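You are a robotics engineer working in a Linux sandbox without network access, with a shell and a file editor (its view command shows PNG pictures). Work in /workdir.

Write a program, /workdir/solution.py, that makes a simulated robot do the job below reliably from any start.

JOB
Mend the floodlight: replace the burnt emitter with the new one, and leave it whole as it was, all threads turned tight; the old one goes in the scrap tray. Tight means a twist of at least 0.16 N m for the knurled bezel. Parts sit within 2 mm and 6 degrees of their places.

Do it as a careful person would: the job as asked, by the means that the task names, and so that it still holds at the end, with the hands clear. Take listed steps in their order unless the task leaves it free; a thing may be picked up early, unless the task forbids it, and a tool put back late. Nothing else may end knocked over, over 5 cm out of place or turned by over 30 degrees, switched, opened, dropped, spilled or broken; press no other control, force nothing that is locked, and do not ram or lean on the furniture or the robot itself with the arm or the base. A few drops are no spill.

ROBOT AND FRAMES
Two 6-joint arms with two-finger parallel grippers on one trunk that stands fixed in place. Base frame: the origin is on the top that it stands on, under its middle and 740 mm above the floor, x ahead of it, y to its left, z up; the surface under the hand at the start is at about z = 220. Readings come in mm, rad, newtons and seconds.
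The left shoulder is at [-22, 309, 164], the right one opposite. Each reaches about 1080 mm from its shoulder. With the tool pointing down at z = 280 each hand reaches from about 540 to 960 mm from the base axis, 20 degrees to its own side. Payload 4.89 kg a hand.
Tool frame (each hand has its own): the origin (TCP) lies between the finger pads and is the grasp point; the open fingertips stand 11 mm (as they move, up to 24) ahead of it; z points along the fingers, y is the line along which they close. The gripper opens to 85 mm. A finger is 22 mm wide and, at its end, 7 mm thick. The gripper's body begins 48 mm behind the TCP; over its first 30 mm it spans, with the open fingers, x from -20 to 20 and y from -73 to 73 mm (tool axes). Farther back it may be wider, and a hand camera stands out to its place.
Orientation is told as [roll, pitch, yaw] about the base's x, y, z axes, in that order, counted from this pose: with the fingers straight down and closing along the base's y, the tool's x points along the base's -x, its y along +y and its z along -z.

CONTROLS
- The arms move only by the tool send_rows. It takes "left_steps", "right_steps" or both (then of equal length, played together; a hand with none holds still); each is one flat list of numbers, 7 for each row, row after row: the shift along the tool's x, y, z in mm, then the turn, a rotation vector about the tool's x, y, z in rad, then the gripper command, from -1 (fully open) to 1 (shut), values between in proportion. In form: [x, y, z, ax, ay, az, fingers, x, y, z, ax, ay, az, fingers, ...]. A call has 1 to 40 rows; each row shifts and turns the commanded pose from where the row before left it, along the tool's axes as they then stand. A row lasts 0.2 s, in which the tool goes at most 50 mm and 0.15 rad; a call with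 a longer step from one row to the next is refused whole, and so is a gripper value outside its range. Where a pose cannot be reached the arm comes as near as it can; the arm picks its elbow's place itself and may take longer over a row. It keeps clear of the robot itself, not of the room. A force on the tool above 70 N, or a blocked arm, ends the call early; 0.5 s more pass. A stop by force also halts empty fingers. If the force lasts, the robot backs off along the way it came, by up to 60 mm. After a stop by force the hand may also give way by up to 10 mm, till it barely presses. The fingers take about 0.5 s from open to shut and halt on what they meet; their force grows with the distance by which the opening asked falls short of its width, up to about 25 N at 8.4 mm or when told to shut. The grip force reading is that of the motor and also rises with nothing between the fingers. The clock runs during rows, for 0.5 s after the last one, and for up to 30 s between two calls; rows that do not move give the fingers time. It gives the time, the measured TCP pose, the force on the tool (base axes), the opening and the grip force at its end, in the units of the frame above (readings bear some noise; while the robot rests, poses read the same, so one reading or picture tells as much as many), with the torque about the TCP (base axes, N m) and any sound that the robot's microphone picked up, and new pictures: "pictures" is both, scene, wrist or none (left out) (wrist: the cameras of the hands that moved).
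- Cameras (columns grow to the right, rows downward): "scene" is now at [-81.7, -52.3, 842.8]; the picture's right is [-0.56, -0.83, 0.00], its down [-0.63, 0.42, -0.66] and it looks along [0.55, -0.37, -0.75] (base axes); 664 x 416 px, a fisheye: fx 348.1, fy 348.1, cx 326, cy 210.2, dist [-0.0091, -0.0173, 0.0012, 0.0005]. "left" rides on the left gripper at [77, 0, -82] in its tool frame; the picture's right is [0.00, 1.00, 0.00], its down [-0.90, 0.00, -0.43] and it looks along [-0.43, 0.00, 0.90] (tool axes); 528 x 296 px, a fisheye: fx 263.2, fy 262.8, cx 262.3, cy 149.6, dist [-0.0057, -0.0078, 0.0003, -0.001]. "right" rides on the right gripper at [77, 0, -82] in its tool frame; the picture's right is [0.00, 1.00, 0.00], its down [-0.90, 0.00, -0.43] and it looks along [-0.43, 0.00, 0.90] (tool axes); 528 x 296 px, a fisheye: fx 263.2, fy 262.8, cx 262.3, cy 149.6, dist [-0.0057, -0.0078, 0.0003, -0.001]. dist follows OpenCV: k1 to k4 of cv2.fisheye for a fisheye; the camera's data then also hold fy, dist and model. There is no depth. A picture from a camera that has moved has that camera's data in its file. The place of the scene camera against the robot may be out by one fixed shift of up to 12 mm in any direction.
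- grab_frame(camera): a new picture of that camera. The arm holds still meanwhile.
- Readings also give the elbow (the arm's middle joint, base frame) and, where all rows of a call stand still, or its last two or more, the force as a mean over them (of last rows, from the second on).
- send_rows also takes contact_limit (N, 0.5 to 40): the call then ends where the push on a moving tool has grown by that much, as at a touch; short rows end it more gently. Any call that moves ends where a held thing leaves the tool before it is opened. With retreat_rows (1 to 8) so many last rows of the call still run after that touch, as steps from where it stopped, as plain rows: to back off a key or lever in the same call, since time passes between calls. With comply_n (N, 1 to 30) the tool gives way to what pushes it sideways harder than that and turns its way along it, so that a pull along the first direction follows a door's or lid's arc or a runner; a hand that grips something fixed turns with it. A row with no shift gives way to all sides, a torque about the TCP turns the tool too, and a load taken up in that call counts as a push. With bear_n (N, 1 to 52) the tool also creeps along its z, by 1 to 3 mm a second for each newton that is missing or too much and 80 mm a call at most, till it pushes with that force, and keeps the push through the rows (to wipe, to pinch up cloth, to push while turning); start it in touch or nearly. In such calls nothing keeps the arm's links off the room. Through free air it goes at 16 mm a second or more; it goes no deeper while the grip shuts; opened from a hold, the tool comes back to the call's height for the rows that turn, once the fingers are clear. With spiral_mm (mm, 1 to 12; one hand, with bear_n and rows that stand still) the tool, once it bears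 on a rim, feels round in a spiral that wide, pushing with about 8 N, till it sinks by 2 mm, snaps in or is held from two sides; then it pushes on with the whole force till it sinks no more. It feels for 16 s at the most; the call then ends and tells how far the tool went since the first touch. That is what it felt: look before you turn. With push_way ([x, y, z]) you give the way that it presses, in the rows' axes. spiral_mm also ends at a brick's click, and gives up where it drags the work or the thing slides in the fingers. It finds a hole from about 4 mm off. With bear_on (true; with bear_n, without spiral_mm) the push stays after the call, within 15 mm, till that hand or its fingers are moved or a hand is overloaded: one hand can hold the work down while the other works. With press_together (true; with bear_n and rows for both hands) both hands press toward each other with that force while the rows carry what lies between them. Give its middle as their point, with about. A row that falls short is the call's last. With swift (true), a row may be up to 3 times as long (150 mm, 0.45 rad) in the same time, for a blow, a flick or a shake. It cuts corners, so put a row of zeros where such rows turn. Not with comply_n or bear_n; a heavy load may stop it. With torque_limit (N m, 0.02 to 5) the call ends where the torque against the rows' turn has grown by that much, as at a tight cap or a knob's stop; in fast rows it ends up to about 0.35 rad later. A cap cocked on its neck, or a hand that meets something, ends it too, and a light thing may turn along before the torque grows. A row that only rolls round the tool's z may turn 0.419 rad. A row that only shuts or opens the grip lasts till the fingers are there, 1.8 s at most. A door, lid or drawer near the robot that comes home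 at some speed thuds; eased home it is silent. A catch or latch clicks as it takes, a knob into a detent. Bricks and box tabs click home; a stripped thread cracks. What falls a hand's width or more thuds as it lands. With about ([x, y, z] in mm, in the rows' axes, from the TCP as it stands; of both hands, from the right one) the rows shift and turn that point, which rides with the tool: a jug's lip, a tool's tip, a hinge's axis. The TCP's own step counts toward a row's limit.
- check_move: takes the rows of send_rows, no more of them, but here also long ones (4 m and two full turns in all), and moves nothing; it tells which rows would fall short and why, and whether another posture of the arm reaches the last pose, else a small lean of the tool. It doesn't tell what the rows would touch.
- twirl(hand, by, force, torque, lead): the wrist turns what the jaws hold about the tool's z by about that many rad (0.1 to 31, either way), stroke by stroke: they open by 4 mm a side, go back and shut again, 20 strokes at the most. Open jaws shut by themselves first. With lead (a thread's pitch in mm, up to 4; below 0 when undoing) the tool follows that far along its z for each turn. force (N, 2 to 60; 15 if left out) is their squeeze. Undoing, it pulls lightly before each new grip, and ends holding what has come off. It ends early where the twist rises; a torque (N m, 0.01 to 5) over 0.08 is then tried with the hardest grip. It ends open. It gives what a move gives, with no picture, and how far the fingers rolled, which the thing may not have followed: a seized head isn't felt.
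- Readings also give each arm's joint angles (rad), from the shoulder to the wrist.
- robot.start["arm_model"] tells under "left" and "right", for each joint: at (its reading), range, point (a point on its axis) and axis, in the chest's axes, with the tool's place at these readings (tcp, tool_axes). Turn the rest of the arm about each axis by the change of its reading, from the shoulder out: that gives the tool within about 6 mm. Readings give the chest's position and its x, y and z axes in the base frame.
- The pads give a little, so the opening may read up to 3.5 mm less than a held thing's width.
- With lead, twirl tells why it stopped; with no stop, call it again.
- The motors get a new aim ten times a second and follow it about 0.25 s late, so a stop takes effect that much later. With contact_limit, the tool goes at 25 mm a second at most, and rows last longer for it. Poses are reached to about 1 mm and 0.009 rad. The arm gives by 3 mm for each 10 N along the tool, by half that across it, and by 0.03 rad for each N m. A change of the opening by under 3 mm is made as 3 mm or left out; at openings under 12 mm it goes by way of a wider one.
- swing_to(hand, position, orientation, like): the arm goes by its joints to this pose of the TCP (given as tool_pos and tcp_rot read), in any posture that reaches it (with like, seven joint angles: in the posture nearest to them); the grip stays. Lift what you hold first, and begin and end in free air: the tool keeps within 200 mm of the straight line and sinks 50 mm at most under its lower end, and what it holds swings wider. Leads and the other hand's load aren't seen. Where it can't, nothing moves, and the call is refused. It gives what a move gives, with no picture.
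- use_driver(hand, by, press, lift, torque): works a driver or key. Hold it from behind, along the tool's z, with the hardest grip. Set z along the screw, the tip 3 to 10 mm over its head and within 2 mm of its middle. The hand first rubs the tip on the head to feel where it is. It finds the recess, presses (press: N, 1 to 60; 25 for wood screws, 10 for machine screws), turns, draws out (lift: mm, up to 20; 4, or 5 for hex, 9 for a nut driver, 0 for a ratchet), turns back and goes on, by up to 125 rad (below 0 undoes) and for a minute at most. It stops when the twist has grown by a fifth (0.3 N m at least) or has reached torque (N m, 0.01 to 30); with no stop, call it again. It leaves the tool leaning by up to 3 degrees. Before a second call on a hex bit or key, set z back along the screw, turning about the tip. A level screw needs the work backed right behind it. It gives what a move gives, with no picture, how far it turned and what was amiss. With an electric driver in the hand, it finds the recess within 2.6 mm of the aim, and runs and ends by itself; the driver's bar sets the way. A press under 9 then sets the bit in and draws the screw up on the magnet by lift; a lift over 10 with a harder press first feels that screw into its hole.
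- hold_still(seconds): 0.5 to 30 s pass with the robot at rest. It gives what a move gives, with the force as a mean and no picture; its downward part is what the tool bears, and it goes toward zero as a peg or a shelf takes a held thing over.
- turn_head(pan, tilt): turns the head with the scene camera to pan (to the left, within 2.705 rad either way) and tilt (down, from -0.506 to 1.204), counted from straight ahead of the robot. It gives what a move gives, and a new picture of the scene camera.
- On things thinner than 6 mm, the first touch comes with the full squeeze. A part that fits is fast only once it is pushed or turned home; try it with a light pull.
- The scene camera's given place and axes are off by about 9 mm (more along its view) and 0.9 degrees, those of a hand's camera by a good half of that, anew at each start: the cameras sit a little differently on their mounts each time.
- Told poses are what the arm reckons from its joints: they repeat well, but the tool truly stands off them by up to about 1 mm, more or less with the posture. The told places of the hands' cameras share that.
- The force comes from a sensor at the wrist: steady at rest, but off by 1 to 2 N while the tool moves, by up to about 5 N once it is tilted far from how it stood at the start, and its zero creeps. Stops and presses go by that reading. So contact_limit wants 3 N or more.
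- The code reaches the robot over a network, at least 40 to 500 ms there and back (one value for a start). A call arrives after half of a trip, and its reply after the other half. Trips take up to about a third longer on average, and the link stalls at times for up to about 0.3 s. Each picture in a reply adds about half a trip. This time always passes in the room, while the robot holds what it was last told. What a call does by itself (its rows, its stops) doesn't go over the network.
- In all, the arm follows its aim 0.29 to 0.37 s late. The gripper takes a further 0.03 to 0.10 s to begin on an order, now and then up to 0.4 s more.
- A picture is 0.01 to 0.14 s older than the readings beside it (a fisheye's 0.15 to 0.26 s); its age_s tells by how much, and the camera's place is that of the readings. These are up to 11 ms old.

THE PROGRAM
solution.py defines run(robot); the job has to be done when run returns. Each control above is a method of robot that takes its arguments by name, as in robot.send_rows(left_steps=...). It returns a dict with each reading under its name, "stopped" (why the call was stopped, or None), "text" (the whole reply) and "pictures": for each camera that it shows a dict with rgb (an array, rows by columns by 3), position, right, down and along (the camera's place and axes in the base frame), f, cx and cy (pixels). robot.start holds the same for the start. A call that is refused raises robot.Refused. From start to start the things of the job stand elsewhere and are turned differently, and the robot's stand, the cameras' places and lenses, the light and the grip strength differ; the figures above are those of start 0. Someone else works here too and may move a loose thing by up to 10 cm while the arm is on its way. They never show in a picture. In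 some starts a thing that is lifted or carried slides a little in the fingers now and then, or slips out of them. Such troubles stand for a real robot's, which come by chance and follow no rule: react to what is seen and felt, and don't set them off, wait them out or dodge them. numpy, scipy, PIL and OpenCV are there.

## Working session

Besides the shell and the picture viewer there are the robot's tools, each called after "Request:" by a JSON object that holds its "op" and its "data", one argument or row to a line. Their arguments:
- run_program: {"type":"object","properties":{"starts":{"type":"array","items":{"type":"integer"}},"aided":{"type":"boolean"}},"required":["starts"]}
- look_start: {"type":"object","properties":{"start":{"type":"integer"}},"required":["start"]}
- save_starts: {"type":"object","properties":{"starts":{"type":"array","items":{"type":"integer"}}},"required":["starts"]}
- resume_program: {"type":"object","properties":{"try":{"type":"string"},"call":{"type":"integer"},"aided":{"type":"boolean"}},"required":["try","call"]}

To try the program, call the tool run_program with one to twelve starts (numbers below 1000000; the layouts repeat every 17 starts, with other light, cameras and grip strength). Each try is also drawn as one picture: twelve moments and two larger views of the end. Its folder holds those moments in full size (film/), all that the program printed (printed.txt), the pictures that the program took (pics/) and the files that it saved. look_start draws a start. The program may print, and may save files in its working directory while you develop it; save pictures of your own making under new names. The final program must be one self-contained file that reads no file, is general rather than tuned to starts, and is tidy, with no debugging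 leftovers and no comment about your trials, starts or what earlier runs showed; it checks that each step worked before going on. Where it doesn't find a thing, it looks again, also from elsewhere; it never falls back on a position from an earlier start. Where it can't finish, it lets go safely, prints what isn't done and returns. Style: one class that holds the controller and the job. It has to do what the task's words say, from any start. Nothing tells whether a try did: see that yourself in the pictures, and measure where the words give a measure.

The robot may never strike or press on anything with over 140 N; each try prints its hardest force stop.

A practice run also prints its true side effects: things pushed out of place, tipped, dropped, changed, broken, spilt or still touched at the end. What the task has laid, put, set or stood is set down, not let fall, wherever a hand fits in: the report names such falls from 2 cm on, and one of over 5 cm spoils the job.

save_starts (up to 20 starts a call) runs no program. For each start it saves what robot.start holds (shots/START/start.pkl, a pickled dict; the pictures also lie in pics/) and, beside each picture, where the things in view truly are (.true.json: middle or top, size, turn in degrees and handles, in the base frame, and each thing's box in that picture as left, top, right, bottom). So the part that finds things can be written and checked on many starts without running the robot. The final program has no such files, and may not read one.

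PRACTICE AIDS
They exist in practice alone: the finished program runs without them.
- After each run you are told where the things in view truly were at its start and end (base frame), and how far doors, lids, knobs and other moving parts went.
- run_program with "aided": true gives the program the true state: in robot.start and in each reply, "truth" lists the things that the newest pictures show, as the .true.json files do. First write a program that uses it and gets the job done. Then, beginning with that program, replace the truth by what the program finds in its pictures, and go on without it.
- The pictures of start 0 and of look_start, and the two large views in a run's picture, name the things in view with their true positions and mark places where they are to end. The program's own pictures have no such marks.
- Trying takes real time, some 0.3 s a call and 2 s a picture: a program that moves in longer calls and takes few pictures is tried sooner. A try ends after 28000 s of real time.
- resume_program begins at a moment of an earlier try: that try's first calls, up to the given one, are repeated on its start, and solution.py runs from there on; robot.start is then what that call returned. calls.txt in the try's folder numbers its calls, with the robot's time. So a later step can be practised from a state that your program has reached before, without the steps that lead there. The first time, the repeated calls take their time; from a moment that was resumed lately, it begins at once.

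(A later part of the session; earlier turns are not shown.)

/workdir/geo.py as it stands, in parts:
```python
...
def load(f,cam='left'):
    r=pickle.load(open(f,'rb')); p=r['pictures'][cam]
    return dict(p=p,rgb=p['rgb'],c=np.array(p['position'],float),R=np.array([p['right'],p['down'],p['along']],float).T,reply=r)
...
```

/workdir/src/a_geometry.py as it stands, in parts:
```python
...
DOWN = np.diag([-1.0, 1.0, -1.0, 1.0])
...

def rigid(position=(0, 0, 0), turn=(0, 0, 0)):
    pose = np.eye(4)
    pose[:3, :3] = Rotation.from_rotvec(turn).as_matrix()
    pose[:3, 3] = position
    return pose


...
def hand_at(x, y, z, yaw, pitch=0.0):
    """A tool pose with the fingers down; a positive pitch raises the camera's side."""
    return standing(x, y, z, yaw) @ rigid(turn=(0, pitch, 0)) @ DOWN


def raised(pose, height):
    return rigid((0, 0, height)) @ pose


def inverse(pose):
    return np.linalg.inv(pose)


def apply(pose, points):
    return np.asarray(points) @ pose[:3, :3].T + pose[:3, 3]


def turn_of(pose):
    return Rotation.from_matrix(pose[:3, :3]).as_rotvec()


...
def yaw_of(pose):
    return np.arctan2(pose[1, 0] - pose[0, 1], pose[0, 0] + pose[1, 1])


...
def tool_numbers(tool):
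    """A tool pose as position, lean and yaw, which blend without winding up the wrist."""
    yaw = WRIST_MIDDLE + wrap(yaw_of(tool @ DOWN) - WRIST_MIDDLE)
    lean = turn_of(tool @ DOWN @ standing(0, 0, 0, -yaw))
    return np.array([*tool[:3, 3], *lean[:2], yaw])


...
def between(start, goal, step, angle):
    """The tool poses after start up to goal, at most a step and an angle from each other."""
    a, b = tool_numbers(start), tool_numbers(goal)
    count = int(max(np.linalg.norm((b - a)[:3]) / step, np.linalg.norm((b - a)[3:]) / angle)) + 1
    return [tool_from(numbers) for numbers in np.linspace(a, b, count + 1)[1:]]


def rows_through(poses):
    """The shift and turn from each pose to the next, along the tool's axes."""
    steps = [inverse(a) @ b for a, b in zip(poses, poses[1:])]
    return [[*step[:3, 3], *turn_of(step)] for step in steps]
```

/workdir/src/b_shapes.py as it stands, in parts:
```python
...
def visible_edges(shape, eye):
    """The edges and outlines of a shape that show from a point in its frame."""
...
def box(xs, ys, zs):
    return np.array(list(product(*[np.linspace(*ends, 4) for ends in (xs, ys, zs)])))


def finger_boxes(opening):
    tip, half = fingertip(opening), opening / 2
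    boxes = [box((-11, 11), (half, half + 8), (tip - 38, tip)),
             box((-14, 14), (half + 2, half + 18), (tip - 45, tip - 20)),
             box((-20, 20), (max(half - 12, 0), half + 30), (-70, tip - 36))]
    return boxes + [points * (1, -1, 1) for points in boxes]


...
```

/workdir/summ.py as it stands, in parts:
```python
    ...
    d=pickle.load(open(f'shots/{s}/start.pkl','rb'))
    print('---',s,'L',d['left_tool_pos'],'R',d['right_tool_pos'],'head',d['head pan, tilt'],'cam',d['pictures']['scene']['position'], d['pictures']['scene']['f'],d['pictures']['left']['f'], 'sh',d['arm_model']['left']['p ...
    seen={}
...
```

View /workdir/v/a.png

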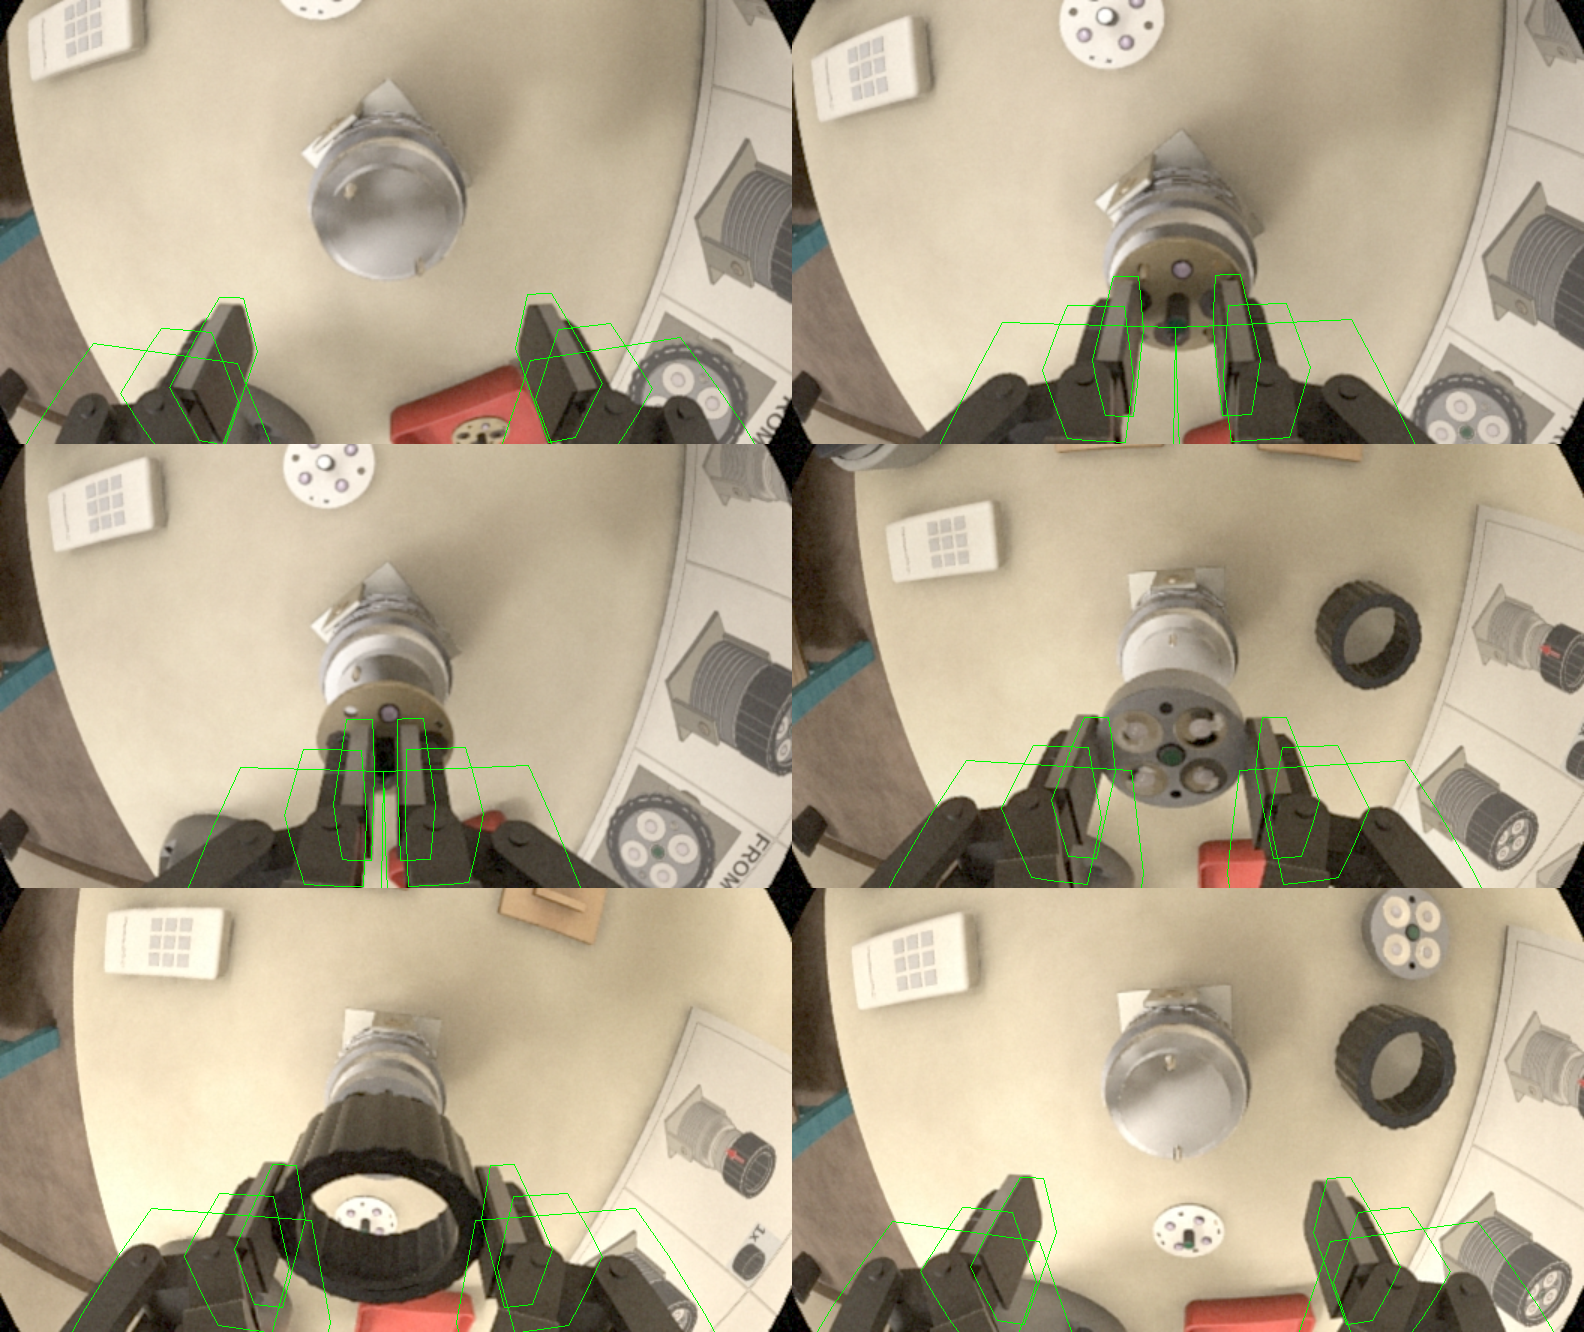

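```bash
cd /workdir; python3 - <<'E'
import re
s=open('src/b_shapes.py').read()
s=s.replace("""             box((-14, 14), (half + 2, half + 18), (tip - 45, tip - 20)),
             box((-20, 20), (max(half - 12, 0), half + 30), (-70, tip - 36))]""","""             box((-11, 11), (half + 2, half + 17), (tip - 50, tip - 22)),
             box((-16, 16), (half, half + 32), (-70, tip - 46))]""")
open('src/b_shapes.py','w').write(s)
import pickle
d=pickle.load(open('shots/0/start.pkl','rb'))
print(d['arm_model']['right']['point'],d['arm_model']['left']['point'][0],d['chest position'],d['arm_model']['left']['range'])
print([k for k in d])
E
cat > src/c_vision.py <<'E'
# ---------------------------------------------------------------------------- vision

# camera: its pose (x right, y down, z along). lines: the direction of the edge at each pixel,
# as a doubled angle. clear: 1 at the pixels that the hand doesn't cover.
View = namedtuple("View", "camera optics image lines clear")


def project(view, points):
    local = (points - view.camera[:3, 3]) @ view.camera[:3, :3]
    across = np.hypot(local[..., 0], local[..., 1]) + 1e-9
    angle = np.arctan2(across, local[..., 2])
    focal, centre, distortion = view.optics
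    bent = angle * np.polyval([*distortion[::-1], 1], np.minimum(angle, 1.5) ** 2)
    return local[..., :2] * (bent / across)[..., None] * focal + centre


def pixel_rates(view, points):
    """How the pixel of each point moves with it, per mm along the base's axes."""
    return np.stack([project(view, points + 0.5 * way) - project(view, points - 0.5 * way)
                     for way in np.eye(3)], axis=-1)


def sample(image, pixels):
    pixels = pixels.astype(np.float32)
    return cv2.remap(image, pixels[..., 0], pixels[..., 1], cv2.INTER_LINEAR)


def faint(colours):
    """The contrast per pixel that grain and soft shadows reach at these colours."""
    return 3.0 + 0.025 * colours.mean(-1)


def edge_directions(image):
    down, right = np.gradient(image, axis=(0, 1))
    xx, yy, xy = (right * right).sum(-1), (down * down).sum(-1), (right * down).sum(-1)
    return np.dstack([xx - yy, 2 * xy]) / (xx + yy + faint(image) ** 2)[..., None]


def make_view(picture, mount, covers, margin):
    """Prepares a picture; covers are point clouds whose hulls hide what lies behind them."""
    camera = np.eye(4)
    camera[:3] = np.column_stack([picture[key] for key in ("right", "down", "along", "position")])
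    optics = (np.array([picture["f"], picture.get("fy", picture["f"])]),
              np.array([picture["cx"], picture["cy"]]), list(picture.get("dist", [0])))
    image = cv2.GaussianBlur(picture["rgb"].astype(np.float32), (0, 0), 0.7)
    view = View(camera @ mount, optics, image, None, None)
    clear = np.ones(image.shape[:2], np.float32)
    for points in covers:
        cv2.fillConvexPoly(clear, cv2.convexHull(project(view, points).astype(np.int32)), 0)
    clear = cv2.erode(clear, np.ones((2 * margin + 1, 2 * margin + 1), np.uint8), borderValue=0)
    return view._replace(lines=edge_directions(image) * clear[..., None], clear=clear)


def edges_in(view, shape, pose):
    """The points, pixels and pixel normals of the shape's edges that the view should show."""
    edges = visible_edges(shape, apply(inverse(pose), view.camera[:3, 3]))
    points = apply(pose, edges[:, :3])
    pixels = project(view, points)
    along = project(view, points + 0.1 * edges[:, 3:] @ pose[:3, :3].T) - pixels
    normals = along[:, ::-1] * (1, -1) / (np.linalg.norm(along, axis=1, keepdims=True) + 1e-9)
    shown = sample(view.clear, pixels[None])[0] > 0.99
    return points[shown], pixels[shown], normals[shown]


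def doubled(normals):
    return np.column_stack([normals[:, 0] ** 2 - normals[:, 1] ** 2, 2 * normals.prod(1)])


def scores(views, shape, pose, shifts):
    """For each small shift of the pose, how well the pictures bear out the edges (up to 1)."""
    total, count = np.zeros(len(shifts)), 0
    for view in views:
        points, pixels, normals = edges_in(view, shape, pose)
        if len(points):
            moved = pixels + np.einsum("nij,kj->kni", pixel_rates(view, points), shifts)
            total += np.einsum("kni,ni->k", sample(view.lines, moved), doubled(normals))
            count += len(points)
    return total / max(count, 0.4 * len(shape.edges))


def support(views, shape, pose):
    return scores(views, shape, pose, np.zeros((1, 3)))[0]


def best_poses(views, shape, poses, span, step):
    """Each pose at its best level shift within the span, the best first."""
    ticks = np.arange(-(span // step), span // step + 1) * step
    shifts = np.array(list(product(ticks, ticks, [0])))
    blurred = []
    for view in views:
        blur = 0.5 * step * view.optics[0][0] / np.linalg.norm((view.camera - poses[0])[:3, 3])
        blurred.append(view._replace(lines=cv2.GaussianBlur(view.lines, (0, 0), blur)))
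    table = np.array([scores(blurred, shape, pose, shifts) for pose in poses])
    return [rigid(shifts[table[i].argmax()]) @ poses[i] for i in np.argsort(-table.max(1))]


def edge_offsets(view, pixels, normals, reach):
    """How far along each normal the nearest clear edge lies, and how clear it is."""
    steps = np.arange(-reach - 1, reach + 1.1, 0.25)
    profile = sample(view.image, pixels[:, None] + steps[:, None] * normals[:, None])
    slope = np.linalg.norm(profile[:, 4:] - profile[:, :-4], axis=2)
    before, middle, after, steps = slope[:, :-2], slope[:, 1:-1], slope[:, 2:], steps[3:-3]
    peaks = middle * ((middle >= before) & (middle > after))
    best = np.arange(len(pixels)), (peaks * np.exp(-(steps / reach) ** 2)).argmax(1)
    fine = (before - after)[best] / np.minimum((before + after - 2 * middle)[best], -1e-6)
    contrast = (peaks[best] / (1.5 * faint(profile.mean(1)))) ** 2
    return steps[best[1]] + 0.125 * np.clip(fine, -1, 1), contrast / (1 + contrast)


def fit(views, shape, pose, leeway, mount_leeway=(0, 0), reaches=(4, 3, 2, 2, 1.5, 1.5)):
    """Fits a shape's pose to the edges in the views, and the camera's mount if that has leeway.

    leeway tells how far the pose may be out: level, in height, in tilt and in yaw;
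    mount_leeway in place and in angle. Gives the pose and the correction of the mount.
    """
    spread = np.concatenate([np.repeat(leeway, (2, 1, 2, 1)), np.repeat(mount_leeway, 3)])
    stiffness = 1 / (spread + 1e-6) ** 2
    change, mount = np.zeros(12), np.eye(4)
    for reach in reaches:
        measured = []
        for view in views:
            view = view._replace(camera=view.camera @ mount)
            points, pixels, normals = edges_in(view, shape, pose)
            if len(points):
                rate = np.einsum("ni,nij->nj", normals, pixel_rates(view, points))
                eye, axes = view.camera[:3, 3], view.camera[:3, :3]
                measured.append(np.column_stack([
                    rate, np.cross(points - pose[:3, 3], rate),
                    -rate @ axes, -np.cross(points - eye, rate) @ axes,
                    *edge_offsets(view, pixels, normals, reach)]))
        if not measured:
            break
        measured = np.vstack(measured)
        rates, offsets, clarity = measured[:, :12], measured[:, 12], measured[:, 13]
        step = np.zeros(12)
        for _ in range(8):
            weighted = rates.T * clarity / (1 + ((offsets - rates @ step) / (0.3 * reach)) ** 2)
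            step = np.linalg.solve(weighted @ rates + np.diag(stiffness),
                                   weighted @ offsets - stiffness * change)
        change += step
        pose = rigid(pose[:3, 3] + step[:3], step[3:6]) @ rigid(turn=turn_of(pose))
        mount = mount @ rigid(step[6:9], step[9:])
    return pose, mount


E
cat > src/e_motion.py <<'E'
class FloodlightRepair:
    """The controller of the arms and the job that it does with them."""

    def __init__(self, robot):
        self.robot = robot
        self.reading = robot.start
        self.grip = -1.0
        self.mount = np.eye(4)  # the hand camera's true pose against its told one
        self.held = None  # the part in the fingers
        self.hold = None  # its pose in the tool's frame

    # ------------------------------------------------------------------------ moving

    def tool(self, hand="left"):
        turn = Rotation.from_euler("xyz", self.reading[hand + "_tcp_rot"]).as_rotvec()
        return rigid(self.reading[hand + "_tool_pos"], turn) @ DOWN

    def steps(self, rows):
        return [float(value) for row in rows for value in (*row, self.grip)]

    def send(self, rows, **options):
        self.reading = self.robot.send_rows(left_steps=self.steps(rows), **options)
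        return self.reading["stopped"]

    def follow(self, goals, step=35.0, angle=0.13, **options):
        poses = [self.tool()]
        for goal in goals:
            poses += between(poses[-1], goal, step, angle)
        for first in range(1, len(poses), 38):
            rows = rows_through([self.tool()] + poses[first:first + 38])
            if self.send(rows + [[0] * 6] * 2, **options):
                return self.reading["stopped"]

    def reachable(self, goals):
        poses = [self.tool()]
        for goal in goals:
            poses += between(poses[-1], goal, 400, 0.8)
        reply = self.robot.check_move(left_steps=self.steps(rows_through(poses)))
        return not any("short" in key for key in reply)

    def park_right_arm(self):
        """Folds the right arm away behind its base, with its shoulder turned from the bench."""
        x, y, z, _, _, yaw = tool_numbers(self.tool())
        self.follow([hand_at(x, y, 380, yaw), hand_at(330, 150, 380, yaw)])
        base = np.add(self.robot.start["arm_model"]["right"]["point"][0], self.reading["chest position"])
        start = self.tool("right")
        bearing = np.arctan2(start[1, 3] - base[1], start[0, 3] - base[0])
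        goals = [raised(start, max(400 - start[2, 3], 0))]
        for angle in np.linspace(bearing, 3.0, 32):
            goals.append(hand_at(base[0] + 270 * np.cos(angle), base[1] + 270 * np.sin(angle), 450,
                                 angle - bearing + yaw_of(start @ DOWN)))
        poses = [start]
        for goal in goals:
            count = int(np.linalg.norm((goal - poses[-1])[:3, 3]) / 40) + 1
            poses += [rigid(place, turn_of(goal))
                      for place in np.linspace(poses[-1][:3, 3], goal[:3, 3], count + 1)[1:]]
        for first in range(1, len(poses), 40):
            rows = rows_through([self.tool("right")] + poses[first:first + 40])
            self.reading = self.robot.send_rows(right_steps=self.steps(rows))
            if self.reading["stopped"]:
                raise RuntimeError("the right arm can't get out of the way")

E
cat > collect.py <<'E'

import pickle
def run(robot):
    j=FloodlightRepair(robot); log=[]
    j.park_right_arm()
    print('R',j.reading['right_joint angles'],j.reading['right_tool_pos'])
    truth={}
    def look(tag,pose):
        st=j.follow([pose])
        err=j.tool()[:3,3]-pose[:3,3]
        if st or np.abs(err).max()>2: print('!!',tag,st,err,j.reading['text'][-300:])
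        r=robot.grab_frame(camera='left')
        for t in r['truth']: truth[t['name']]=t
        log.append(dict(tag=tag,picture=r['pictures']['left'],tool=j.tool(),opening=j.reading['left_width'],truth=r['truth'],goal=pose))
    for y in (90,-110,-310): look('survey',hand_at(235,y,290,-np.pi))
    yaws=np.arange(-4.4,1.7,.3)
    def scan(c,z):
        return [a for a in yaws if j.reachable([hand_at(c[0],c[1],250,-2.4),hand_at(c[0],c[1],140,a),hand_at(c[0],c[1],z,a)])]
    def show(n,c,ok): print(n,c,''.join('#' if a in ok else '.' for a in yaws))
    P=truth['floodlight housing']['centre']; ok=scan(P,82); show('light',P,ok)
    run_=[a for a in ok if all(b in ok for b in yaws if min(a,-2.3)<=b<=max(a,-2.3))]
    a,b=run_[0],min(run_[-1],run_[0]+3.3); m=(a+b)/2
    j.follow([hand_at(P[0],P[1],250,m)])
    look('light',hand_at(P[0],P[1],220,m)@rigid((-20,0,0)))
    look('light',hand_at(P[0],P[1],135,a))
    look('light',hand_at(P[0],P[1],135,m))
    for s in (1,-1):
        g=hand_at(P[0],P[1],135,m)@rigid((-20,55*s,0))
        if j.reachable([g]): look('light',g)
    look('light',hand_at(P[0],P[1],135,b))
    j.follow([hand_at(P[0],P[1],200,-2.4)])
    E=truth['emitter']['centre']; ok=scan(E,29); show('emitter',E,ok)
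    T=truth['scrap tray']['centre']; show('tray',T,scan(T,33))
    run_=[a for a in ok if all(b in ok for b in yaws if min(a,-2.0)<=b<=max(a,-2.0))]
    a,b=run_[0],min(run_[-1],run_[0]+2.4)
    j.follow([hand_at(E[0],E[1],200,a)])
    for y in (a,b): look('emitter',hand_at(E[0],E[1],120,y))
    pickle.dump(log,open('log.pkl','wb'))
E
cat src/a_geometry.py src/b_shapes.py src/c_vision.py src/e_motion.py collect.py > solution.py
```

```text
[[60.0, -420.0, 0.0], [192.6, -381.8, 0.0], [192.6, -381.8, 0.0], [45.5, -344.4, 418.1], [152.0, -714.2, 343.3], [274.0, -679.0, 343.3], [301.7, -774.9, 243.2]] [60.0, 420.0, 0.0] [0.1, 0.2, 164.0] [[-2.96706, 2.96706], [-1.65806, 1.95477], [0.0, 0.0], [0.03491, 2.86234], [-1.15192, 4.76475], [-2.96706, 2.96706], [-3.05433, 3.05433]]
['stopped', 'text', 'clock', 'left_tool_pos', 'left_tcp_rot', 'left_force', 'left_wrist_torque', 'left_width', 'left_grip_force', 'left_joint angles', 'left_elbow', 'right_tool_pos', 'right_tcp_rot', 'right_force', 'right_wrist_torque', 'right_width', 'right_grip_force', 'right_joint angles', 'right_elbow', 'chest position', 'chest axes', 'head pan, tilt', 'pictures', 'arm_model']
```

Request:
{"op": "run_program", "data": {
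  "starts": [6,7],
  "aided": true
}}

```text
start 6: the program ran to its end; ended at 78 s after 92 calls; force stops 0; side effects: none; picture: runs/023_start6/film.png
truly, at the start (base frame, mm): floodlight housing middle [168.0, -324.0, 39.0], turned -80.0 degrees; emitter middle [115.0, -169.0, 8.0], turned -126.0 degrees; lens plate middle [168.0, -324.0, 78.0], turned -80.0 degrees; knurled bezel middle [168.0, -324.0, 72.0], turned -80.0 degrees; burnt emitter middle [168.0, -324.0, 77.0], turned -80.0 degrees; flood scrap top [286.0, -308.0, 4.0], turned -89.0 degrees; leaflet middle [477.0, -180.0, 133.0], turned -88.0 degrees; scrap tray middle [286.0, -308.0, 14.0], turned -89.0 degrees; ribbed block middle [248.0, -30.0, 8.0], turned -90.0 degrees; ribbed block middle [138.0, -30.0, 8.0], turned -90.0 degrees; white keypad middle [28.0, -105.0, 8.0], turned -89.0 degrees; leaflet middle [487.0, 290.0, 133.0], turned -90.0 degrees
truly, at the end (base frame, mm): floodlight housing middle [168.0, -324.0, 39.0], turned -80.0 degrees; emitter middle [115.0, -169.0, 8.0], turned -126.0 degrees; lens plate middle [168.0, -324.0, 78.0], turned -80.0 degrees; knurled bezel middle [168.0, -324.0, 72.0], turned -80.0 degrees; burnt emitter middle [168.0, -324.0, 77.0], turned -80.0 degrees; flood scrap top [286.0, -308.0, 4.0], turned -89.0 degrees; white keypad middle [28.0, -105.0, 8.0], turned -89.0 degrees; ribbed block middle [138.0, -30.0, 8.0], turned -90.0 degrees; ribbed block middle [248.0, -30.0, 8.0], turned -90.0 degrees; scrap tray middle [286.0, -308.0, 14.0], turned -89.0 degrees; leaflet middle [477.0, -180.0, 133.0], turned -88.0 degrees
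R [2.484, -0.55, 0.0, 1.686, 1.14, 1.573, 0.059] [-206.7, -382.6, 449.9]
light [168.0, -324.0, 39.0] ....######....##.....
emitter [115.0, -169.0, 8.0] .####################
tray [286.0, -308.0, 14.0] .####################

start 7: the program ran to its end; ended at 92 s after 93 calls; force stops 0; side effects: none; picture: runs/023_start7/film.png
truly, at the start (base frame, mm): floodlight housing middle [67.0, 105.0, 39.0], turned -113.0 degrees; emitter middle [144.0, -114.0, 12.0], turned -169.0 degrees; lens plate middle [67.0, 105.0, 78.0], turned -113.0 degrees; knurled bezel middle [67.0, 105.0, 72.0], turned -113.0 degrees; flood scrap top [172.0, -241.0, 4.0], turned 157.0 degrees; leaflet middle [487.0, 290.0, 133.0], turned -90.0 degrees; leaflet middle [451.0, -149.0, 133.0], turned -92.0 degrees; blue balun carton middle [208.0, 290.0, 8.0], turned -86.0 degrees; brown mailer right lid wing middle [280.0, 508.0, 2.0], turned to 0.0 degrees (shut 90.0, open 0.0)
truly, at the end (base frame, mm): floodlight housing middle [67.0, 105.0, 39.0], turned -113.0 degrees; emitter middle [144.0, -114.0, 12.0], turned -169.0 degrees; lens plate middle [67.0, 105.0, 78.0], turned -113.0 degrees; knurled bezel middle [67.0, 105.0, 72.0], turned -113.0 degrees; flood scrap top [172.0, -241.0, 4.0], turned 157.0 degrees; ribbed block middle [192.0, -105.0, 8.0], turned -100.0 degrees; ribbed block middle [138.0, -30.0, 8.0], turned -90.0 degrees; white keypad middle [28.0, -105.0, 8.0], turned -89.0 degrees; scrap tray middle [172.0, -241.0, 14.0], turned 157.0 degrees; leaflet middle [451.0, -149.0, 133.0], turned -92.0 degrees; blue balun carton middle [208.0, 290.0, 8.0], turned -86.0 degrees
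truly, parts that move: brown mailer right lid wing turns from 90 (shut) to 0 (open) degrees: 0 at the start, 0 to 0 on the way, 0 at the end; brown mailer right inner wall turns from 90 (shut) to 0 (open) degrees: 0 at the start, 0 to 0 on the way, 0 at the end; brown mailer right wall top turns from 90 (shut) to 0 (open) degrees: 0 at the start, 0 to 0 on the way, 0 at the end; brown mailer right outer wall turns from 90 (shut) to 0 (open) degrees: -0 at the start, -0 to -0 on the way, -0 at the end; brown mailer right front ear turns from 90 (shut) to 0 (open) degrees: -0 at the start, -0 to -0 on the way, -0 at the end; brown mailer right back ear turns from 90 (shut) to 0 (open) degrees: 0 at the start, 0 to 0 on the way, 0 at the end
R [2.48, -0.55, 0.0, 1.684, 1.138, 1.571, 0.007] [-207.1, -382.2, 450.0]
light [67.0, 105.0, 39.0] .####################
emitter [144.0, -114.0, 12.0] .####################
tray [172.0, -241.0, 14.0] .####################
```

Request:
{"op": "run_program", "data": {
  "starts": [0,1,2,3,4,5,8,9],
  "aided": true
}}

```text
start 0: the program ran to its end; ended at 63 s after 92 calls; force stops 0; side effects: none; picture: runs/024_start0/film.png
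truly, at the start (base frame, mm): floodlight housing middle [126.0, -208.0, 39.0], turned -70.0 degrees; emitter middle [129.0, 37.0, 13.0], turned 113.0 degrees; lens plate middle [126.0, -208.0, 78.0], turned -70.0 degrees; knurled bezel middle [126.0, -208.0, 72.0], turned -70.0 degrees; flood scrap top [283.0, -393.0, 4.0], turned -82.0 degrees; top tool cabinet drawer middle [251.0, -900.0, 132.0], slid to 0.0 (shut 0.0, open 375.0); leaflet middle [479.0, -165.0, 133.0], turned -90.0 degrees; second tool cabinet drawer middle [251.0, -900.0, 39.0], slid to 0.0 (shut 0.0, open 375.0); third tool cabinet drawer middle [251.0, -900.0, -55.0], slid to 0.0 (shut 0.0, open 375.0); ribbed block middle [248.0, -30.0, 8.0], turned -90.0 degrees; leaflet middle [487.0, 290.0, 133.0], turned -90.0 degrees; ribbed block middle [164.0, -4.0, 8.0], turned -90.0 degrees; fourth tool cabinet drawer middle [251.0, -900.0, -148.0], slid to 0.0 (shut 0.0, open 375.0)
truly, at the end (base frame, mm): floodlight housing middle [126.0, -208.0, 39.0], turned -70.0 degrees; emitter middle [129.0, 37.0, 13.0], turned 113.0 degrees; lens plate middle [126.0, -208.0, 78.0], turned -70.0 degrees; knurled bezel middle [126.0, -208.0, 72.0], turned -70.0 degrees; burnt emitter middle [126.0, -208.0, 77.0], turned -70.0 degrees; flood scrap top [283.0, -393.0, 4.0], turned -82.0 degrees; ribbed block middle [164.0, -4.0, 8.0], turned -90.0 degrees; ribbed block middle [248.0, -30.0, 8.0], turned -90.0 degrees; white keypad middle [28.0, -105.0, 8.0], turned -89.0 degrees; blue balun carton middle [208.0, 290.0, 8.0], turned -86.0 degrees; brown mailer right inner wall middle [102.0, 415.0, 2.0], turned to 0.0 degrees (shut 90.0, open 0.0); leaflet middle [479.0, -165.0, 133.0], turned -90.0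 degrees; leaflet middle [487.0, 290.0, 133.0], turned -90.0 degrees
truly, parts that move: top tool cabinet drawer slides from 0 (shut) to 375 (open) mm: 0 at the start, 0 to 0 on the way, 0 at the end; second tool cabinet drawer slides from 0 (shut) to 375 (open) mm: 0 at the start, 0 to 0 on the way, 0 at the end; third tool cabinet drawer slides from 0 (shut) to 375 (open) mm: 0 at the start, 0 to 0 on the way, 0 at the end; fourth tool cabinet drawer slides from 0 (shut) to 375 (open) mm: 0 at the start, 0 to 0 on the way, 0 at the end; brown mailer right inner wall turns from 90 (shut) to 0 (open) degrees: 0 at the start, 0 to 0 on the way, 0 at the end
R [2.477, -0.55, 0.0, 1.686, 1.136, 1.576, -1.492] [-205.5, -380.7, 449.7]
light [126.0, -208.0, 39.0] .####################
emitter [129.0, 37.0, 13.0] .####################
tray [283.0, -393.0, 14.0] .####################

start 1: the program ran to its end; ended at 65 s after 92 calls; force stops 0; side effects: none; picture: runs/024_start1/film.png
truly, at the start (base frame, mm): floodlight housing middle [232.0, -243.0, 39.0], turned -96.0 degrees; emitter middle [95.0, -179.0, 8.0], turned -178.0 degrees; lens plate middle [232.0, -243.0, 78.0], turned -96.0 degrees; knurled bezel middle [232.0, -243.0, 72.0], turned -96.0 degrees; burnt emitter middle [232.0, -243.0, 77.0], turned -96.0 degrees; flood scrap top [220.0, -392.0, 4.0], turned -83.0 degrees; leaflet middle [465.0, -163.0, 133.0], turned -90.0 degrees; ribbed block middle [248.0, -30.0, 8.0], turned -90.0 degrees; leaflet middle [487.0, 290.0, 133.0], turned -90.0 degrees; scrap tray middle [220.0, -392.0, 14.0], turned -83.0 degrees; top tool cabinet drawer middle [251.0, -900.0, 132.0], slid to 0.0 (shut 0.0, open 375.0); ribbed block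 middle [138.0, -30.0, 8.0], turned -90.0 degrees
truly, at the end (base frame, mm): floodlight housing middle [232.0, -243.0, 39.0], turned -96.0 degrees; emitter middle [95.0, -179.0, 8.0], turned -178.0 degrees; lens plate middle [232.0, -243.0, 78.0], turned -96.0 degrees; knurled bezel middle [232.0, -243.0, 72.0], turned -96.0 degrees; burnt emitter middle [232.0, -243.0, 77.0], turned -96.0 degrees; flood scrap top [220.0, -392.0, 4.0], turned -83.0 degrees; white keypad middle [28.0, -105.0, 8.0], turned -89.0 degrees; ribbed block middle [138.0, -30.0, 8.0], turned -90.0 degrees; ribbed block middle [248.0, -30.0, 8.0], turned -90.0 degrees; scrap tray middle [220.0, -392.0, 14.0], turned -83.0 degrees; leaflet middle [465.0, -163.0, 133.0], turned -90.0 degrees
truly, parts that move: top tool cabinet drawer slides from 0 (shut) to 375 (open) mm: 0 at the start, 0 to 0 on the way, 0 at the end
R [2.485, -0.546, 0.0, 1.681, 1.136, 1.574, -0.895] [-207.3, -382.2, 450.5]
light [232.0, -243.0, 39.0] .####################
emitter [95.0, -179.0, 8.0] .####################
tray [220.0, -392.0, 14.0] ..#######....#...###.

start 2: the program ran to its end; ended at 76 s after 92 calls; force stops 0; side effects: none; picture: runs/024_start2/film.png
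truly, at the start (base frame, mm): floodlight housing middle [158.0, -124.0, 39.0], turned -47.0 degrees; emitter middle [141.0, -277.0, 8.0], turned -3.0 degrees; lens plate middle [158.0, -124.0, 78.0], turned -47.0 degrees; knurled bezel middle [158.0, -124.0, 72.0], turned -47.0 degrees; burnt emitter middle [158.0, -124.0, 77.0], turned -47.0 degrees; flood scrap top [257.0, -415.0, 4.0], turned -99.0 degrees; leaflet middle [476.0, -194.0, 133.0], turned -90.0 degrees; ribbed block middle [248.0, -30.0, 8.0], turned -90.0 degrees; top tool cabinet drawer middle [251.0, -900.0, 132.0], slid to 0.0 (shut 0.0, open 375.0); leaflet middle [487.0, 290.0, 133.0], turned -90.0 degrees; ribbed block middle [138.0, -30.0, 8.0], turned -90.0 degrees
truly, at the end (base frame, mm): floodlight housing middle [158.0, -124.0, 39.0], turned -47.0 degrees; emitter middle [141.0, -277.0, 8.0], turned -3.0 degrees; lens plate middle [158.0, -124.0, 78.0], turned -47.0 degrees; knurled bezel middle [158.0, -124.0, 72.0], turned -47.0 degrees; burnt emitter middle [158.0, -124.0, 77.0], turned -47.0 degrees; flood scrap top [257.0, -415.0, 4.0], turned -99.0 degrees; scrap tray middle [257.0, -415.0, 14.0], turned -99.0 degrees; white keypad middle [28.0, -105.0, 8.0], turned -89.0 degrees; ribbed block middle [138.0, -30.0, 8.0], turned -90.0 degrees; ribbed block middle [248.0, -30.0, 8.0], turned -90.0 degrees; leaflet middle [476.0, -194.0, 133.0], turned -90.0 degrees
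truly, parts that move: top tool cabinet drawer slides from 0 (shut) to 375 (open) mm: 0 at the start, 0 to 0 on the way, 0 at the end
R [2.485, -0.545, 0.0, 1.682, 1.138, 1.573, -0.981] [-208.0, -382.3, 449.9]
light [158.0, -124.0, 39.0] .####################
emitter [141.0, -277.0, 8.0] .....#######...##...#
tray [257.0, -415.0, 14.0] .####################

start 3: the program ran to its end; ended at 92 s after 92 calls; force stops 0; side effects: none; picture: runs/024_start3/film.png
truly, at the start (base frame, mm): floodlight housing middle [177.0, -162.0, 39.0], turned -89.0 degrees; emitter middle [185.0, -282.0, 8.0], turned -73.0 degrees; lens plate middle [177.0, -162.0, 78.0], turned -89.0 degrees; knurled bezel middle [177.0, -162.0, 72.0], turned -89.0 degrees; burnt emitter middle [177.0, -162.0, 77.0], turned -89.0 degrees; flood scrap top [246.0, -416.0, 4.0], turned -87.0 degrees; leaflet middle [461.0, -281.0, 133.0], turned -91.0 degrees; ribbed block middle [248.0, -30.0, 8.0], turned -90.0 degrees; scrap tray middle [246.0, -416.0, 14.0], turned -87.0 degrees; leaflet middle [487.0, 290.0, 133.0], turned -90.0 degrees; ribbed block middle [138.0, -30.0, 8.0], turned -90.0 degrees
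truly, at the end (base frame, mm): floodlight housing middle [177.0, -162.0, 39.0], turned -89.0 degrees; emitter middle [185.0, -282.0, 8.0], turned -73.0 degrees; lens plate middle [177.0, -162.0, 78.0], turned -89.0 degrees; knurled bezel middle [177.0, -162.0, 72.0], turned -89.0 degrees; burnt emitter middle [177.0, -162.0, 77.0], turned -89.0 degrees; flood scrap top [246.0, -416.0, 4.0], turned -87.0 degrees; scrap tray middle [246.0, -416.0, 14.0], turned -87.0 degrees; white keypad middle [28.0, -105.0, 8.0], turned -89.0 degrees; leaflet middle [461.0, -281.0, 133.0], turned -91.0 degrees; ribbed block middle [138.0, -30.0, 8.0], turned -90.0 degrees; ribbed block middle [248.0, -30.0, 8.0], turned -90.0 degrees
R [2.482, -0.548, 0.0, 1.686, 1.136, 1.574, -0.672] [-206.5, -381.7, 449.1]
light [177.0, -162.0, 39.0] .####################
emitter [185.0, -282.0, 8.0] .####################
tray [246.0, -416.0, 14.0] .####################

start 4: the program ran to its end; ended at 71 s after 92 calls; force stops 0; side effects: none; picture: runs/024_start4/film.png
truly, at the start (base frame, mm): floodlight housing middle [147.0, -195.0, 39.0], turned -135.0 degrees; emitter middle [202.0, -16.0, 12.0], turned 119.0 degrees; lens plate middle [147.0, -195.0, 78.0], turned -135.0 degrees; knurled bezel middle [147.0, -195.0, 72.0], turned -135.0 degrees; burnt emitter middle [147.0, -195.0, 77.0], turned -135.0 degrees; flood scrap top [284.0, -414.0, 4.0], turned -90.0 degrees; leaflet middle [469.0, -186.0, 133.0], turned -89.0 degrees; scrap tray middle [284.0, -414.0, 14.0], turned -90.0 degrees; ribbed block middle [245.0, 25.0, 8.0], turned -75.0 degrees; ribbed block middle [138.0, -30.0, 8.0], turned -90.0 degrees; leaflet middle [487.0, 290.0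, 133.0], turned -90.0 degrees
truly, at the end (base frame, mm): floodlight housing middle [147.0, -195.0, 39.0], turned -135.0 degrees; emitter middle [202.0, -16.0, 12.0], turned 119.0 degrees; lens plate middle [147.0, -195.0, 78.0], turned -135.0 degrees; knurled bezel middle [147.0, -195.0, 72.0], turned -135.0 degrees; burnt emitter middle [147.0, -195.0, 77.0], turned -135.0 degrees; flood scrap top [284.0, -414.0, 4.0], turned -90.0 degrees; ribbed block middle [245.0, 25.0, 8.0], turned -75.0 degrees; ribbed block middle [138.0, -30.0, 8.0], turned -90.0 degrees; white keypad middle [28.0, -105.0, 8.0], turned -89.0 degrees; leaflet middle [469.0, -186.0, 133.0], turned -89.0 degrees; blue balun carton middle [208.0, 290.0, 8.0], turned -86.0 degrees; leaflet middle [487.0, 290.0, 133.0], turned -90.0 degrees; scrap tray middle [284.0, -414.0, 14.0], turned -90.0 degrees
R [2.484, -0.546, 0.0, 1.682, 1.134, 1.574, -0.649] [-207.0, -382.0, 450.2]
light [147.0, -195.0, 39.0] .####################
emitter [202.0, -16.0, 12.0] ..###################
tray [284.0, -414.0, 14.0] .....................

start 5: the program ran to its end; ended at 98 s after 92 calls; force stops 0; side effects: none; picture: runs/024_start5/film.png
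truly, at the start (base frame, mm): floodlight housing middle [129.0, -122.0, 39.0], turned -77.0 degrees; emitter middle [221.0, -53.0, 16.0], turned 27.0 degrees; lens plate middle [129.0, -122.0, 78.0], turned -77.0 degrees; knurled bezel middle [129.0, -122.0, 72.0], turned -77.0 degrees; burnt emitter middle [129.0, -122.0, 77.0], turned -77.0 degrees; flood scrap top [283.0, -250.0, 4.0], turned -86.0 degrees; leaflet middle [473.0, -241.0, 133.0], turned -90.0 degrees; ribbed block middle [234.0, -17.0, 8.0], turned -76.0 degrees; scrap tray middle [283.0, -250.0, 14.0], turned -86.0 degrees; ribbed block middle [138.0, -30.0, 8.0], turned -90.0 degrees; leaflet middle [487.0, 290.0, 133.0], turned -90.0 degrees
truly, at the end (base frame, mm): floodlight housing middle [129.0, -122.0, 39.0], turned -77.0 degrees; emitter middle [221.0, -53.0, 16.0], turned 27.0 degrees; lens plate middle [129.0, -122.0, 78.0], turned -77.0 degrees; knurled bezel middle [129.0, -122.0, 72.0], turned -77.0 degrees; burnt emitter middle [129.0, -122.0, 77.0], turned -77.0 degrees; flood scrap top [283.0, -250.0, 4.0], turned -86.0 degrees; ribbed block middle [234.0, -17.0, 8.0], turned -76.0 degrees; ribbed block middle [138.0, -30.0, 8.0], turned -90.0 degrees; white keypad middle [28.0, -105.0, 8.0], turned -89.0 degrees; scrap tray middle [283.0, -250.0, 14.0], turned -86.0 degrees; leaflet middle [473.0, -241.0, 133.0], turned -90.0 degrees; blue balun carton middle [208.0, 290.0, 8.0], turned -86.0 degrees; leaflet middle [487.0, 290.0, 133.0], turned -90.0 degrees
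R [2.485, -0.552, 0.0, 1.684, 1.138, 1.574, -0.796] [-206.2, -382.8, 450.7]
light [129.0, -122.0, 39.0] .####################
emitter [221.0, -53.0, 16.0] ..###################
tray [283.0, -250.0, 14.0] .####################

start 8: the program ran to its end; ended at 73 s after 92 calls; force stops 0; side effects: none; picture: runs/024_start8/film.png
truly, at the start (base frame, mm): floodlight housing middle [160.0, -125.0, 39.0], turned -43.0 degrees; emitter middle [83.0, -286.0, 8.0], turned -108.0 degrees; lens plate middle [160.0, -125.0, 78.0], turned -43.0 degrees; knurled bezel middle [160.0, -125.0, 72.0], turned -43.0 degrees; burnt emitter middle [160.0, -125.0, 77.0], turned -43.0 degrees; flood scrap top [236.0, -298.0, 4.0], turned -114.0 degrees; leaflet middle [460.0, -276.0, 133.0], turned -90.0 degrees; ribbed block middle [248.0, -30.0, 8.0], turned -90.0 degrees; leaflet middle [487.0, 290.0, 133.0], turned -90.0 degrees; ribbed block middle [138.0, -30.0, 8.0], turned -90.0 degrees
truly, at the end (base frame, mm): floodlight housing middle [160.0, -125.0, 39.0], turned -43.0 degrees; emitter middle [83.0, -286.0, 8.0], turned -108.0 degrees; lens plate middle [160.0, -125.0, 78.0], turned -43.0 degrees; knurled bezel middle [160.0, -125.0, 72.0], turned -43.0 degrees; burnt emitter middle [160.0, -125.0, 77.0], turned -43.0 degrees; flood scrap top [236.0, -298.0, 4.0], turned -114.0 degrees; scrap tray middle [236.0, -298.0, 14.0], turned -114.0 degrees; white keypad middle [28.0, -105.0, 8.0], turned -89.0 degrees; ribbed block middle [138.0, -30.0, 8.0], turned -90.0 degrees; ribbed block middle [248.0, -30.0, 8.0], turned -90.0 degrees; leaflet middle [460.0, -276.0, 133.0], turned -90.0 degrees
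R [2.475, -0.545, 0.0, 1.682, 1.136, 1.574, -0.878] [-206.8, -379.6, 450.0]
light [160.0, -125.0, 39.0] .####################
emitter [83.0, -286.0, 8.0] ........###..........
tray [236.0, -298.0, 14.0] .####################

start 9: the program ran to its end; ended at 85 s after 92 calls; force stops 0; side effects: none; picture: runs/024_start9/film.png
truly, at the start (base frame, mm): floodlight housing middle [183.0, -237.0, 39.0], turned -126.0 degrees; emitter middle [179.0, 52.0, 8.0], turned 89.0 degrees; lens plate middle [183.0, -237.0, 78.0], turned -126.0 degrees; knurled bezel middle [183.0, -237.0, 72.0], turned -126.0 degrees; burnt emitter middle [183.0, -237.0, 77.0], turned -126.0 degrees; flood scrap top [251.0, -425.0, 4.0], turned -101.0 degrees; top tool cabinet drawer middle [251.0, -900.0, 132.0], slid to 0.0 (shut 0.0, open 375.0); leaflet middle [482.0, -228.0, 133.0], turned -90.0 degrees; second tool cabinet drawer middle [251.0, -900.0, 39.0], slid to 0.0 (shut 0.0, open 375.0); ribbed block middle [248.0, -30.0, 8.0], turned -90.0 degrees; third tool cabinet drawer middle [251.0, -900.0, -55.0], slid to 0.0 (shut 0.0, open 375.0); leaflet middle [487.0, 290.0, 133.0], turned -90.0 degrees; ribbed block middle [145.0, 1.0, 8.0], turned -96.0 degrees
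truly, at the end (base frame, mm): floodlight housing middle [183.0, -237.0, 39.0], turned -126.0 degrees; emitter middle [179.0, 52.0, 8.0], turned 89.0 degrees; lens plate middle [183.0, -237.0, 78.0], turned -126.0 degrees; knurled bezel middle [183.0, -237.0, 72.0], turned -126.0 degrees; burnt emitter middle [183.0, -237.0, 77.0], turned -126.0 degrees; flood scrap top [251.0, -425.0, 4.0], turned -101.0 degrees; ribbed block middle [145.0, 1.0, 8.0], turned -96.0 degrees; ribbed block middle [248.0, -30.0, 8.0], turned -90.0 degrees; white keypad middle [28.0, -105.0, 8.0], turned -89.0 degrees; blue balun carton middle [208.0, 290.0, 8.0], turned -86.0 degrees; leaflet middle [487.0, 290.0, 133.0], turned -90.0 degrees; brown mailer right inner wall middle [102.0, 415.0, 2.0], turned to 0.0 degrees (shut 90.0, open 0.0); leaflet middle [482.0, -228.0, 133.0], turned -90.0 degrees; brown mailer right wall top middle [102.0, 451.0, 2.0], turned to 0.0 degrees (shut 90.0, open 0.0)
truly, parts that move: top tool cabinet drawer slides from 0 (shut) to 375 (open) mm: 0 at the start, 0 to 0 on the way, 0 at the end; second tool cabinet drawer slides from 0 (shut) to 375 (open) mm: 0 at the start, 0 to 0 on the way, 0 at the end; third tool cabinet drawer slides from 0 (shut) to 375 (open) mm: 0 at the start, 0 to 0 on the way, 0 at the end; brown mailer right inner wall turns from 90 (shut) to 0 (open) degrees: 0 at the start, 0 to 0 on the way, 0 at the end; brown mailer right wall top turns from 90 (shut) to 0 (open) degrees: 0 at the start, 0 to 0 on the way, 0 at the end
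R [2.482, -0.55, 0.0, 1.684, 1.136, 1.573, -1.485] [-206.2, -382.1, 450.0]
light [183.0, -237.0, 39.0] .####################
emitter [179.0, 52.0, 8.0] ..###################
tray [251.0, -425.0, 14.0] .....................
```

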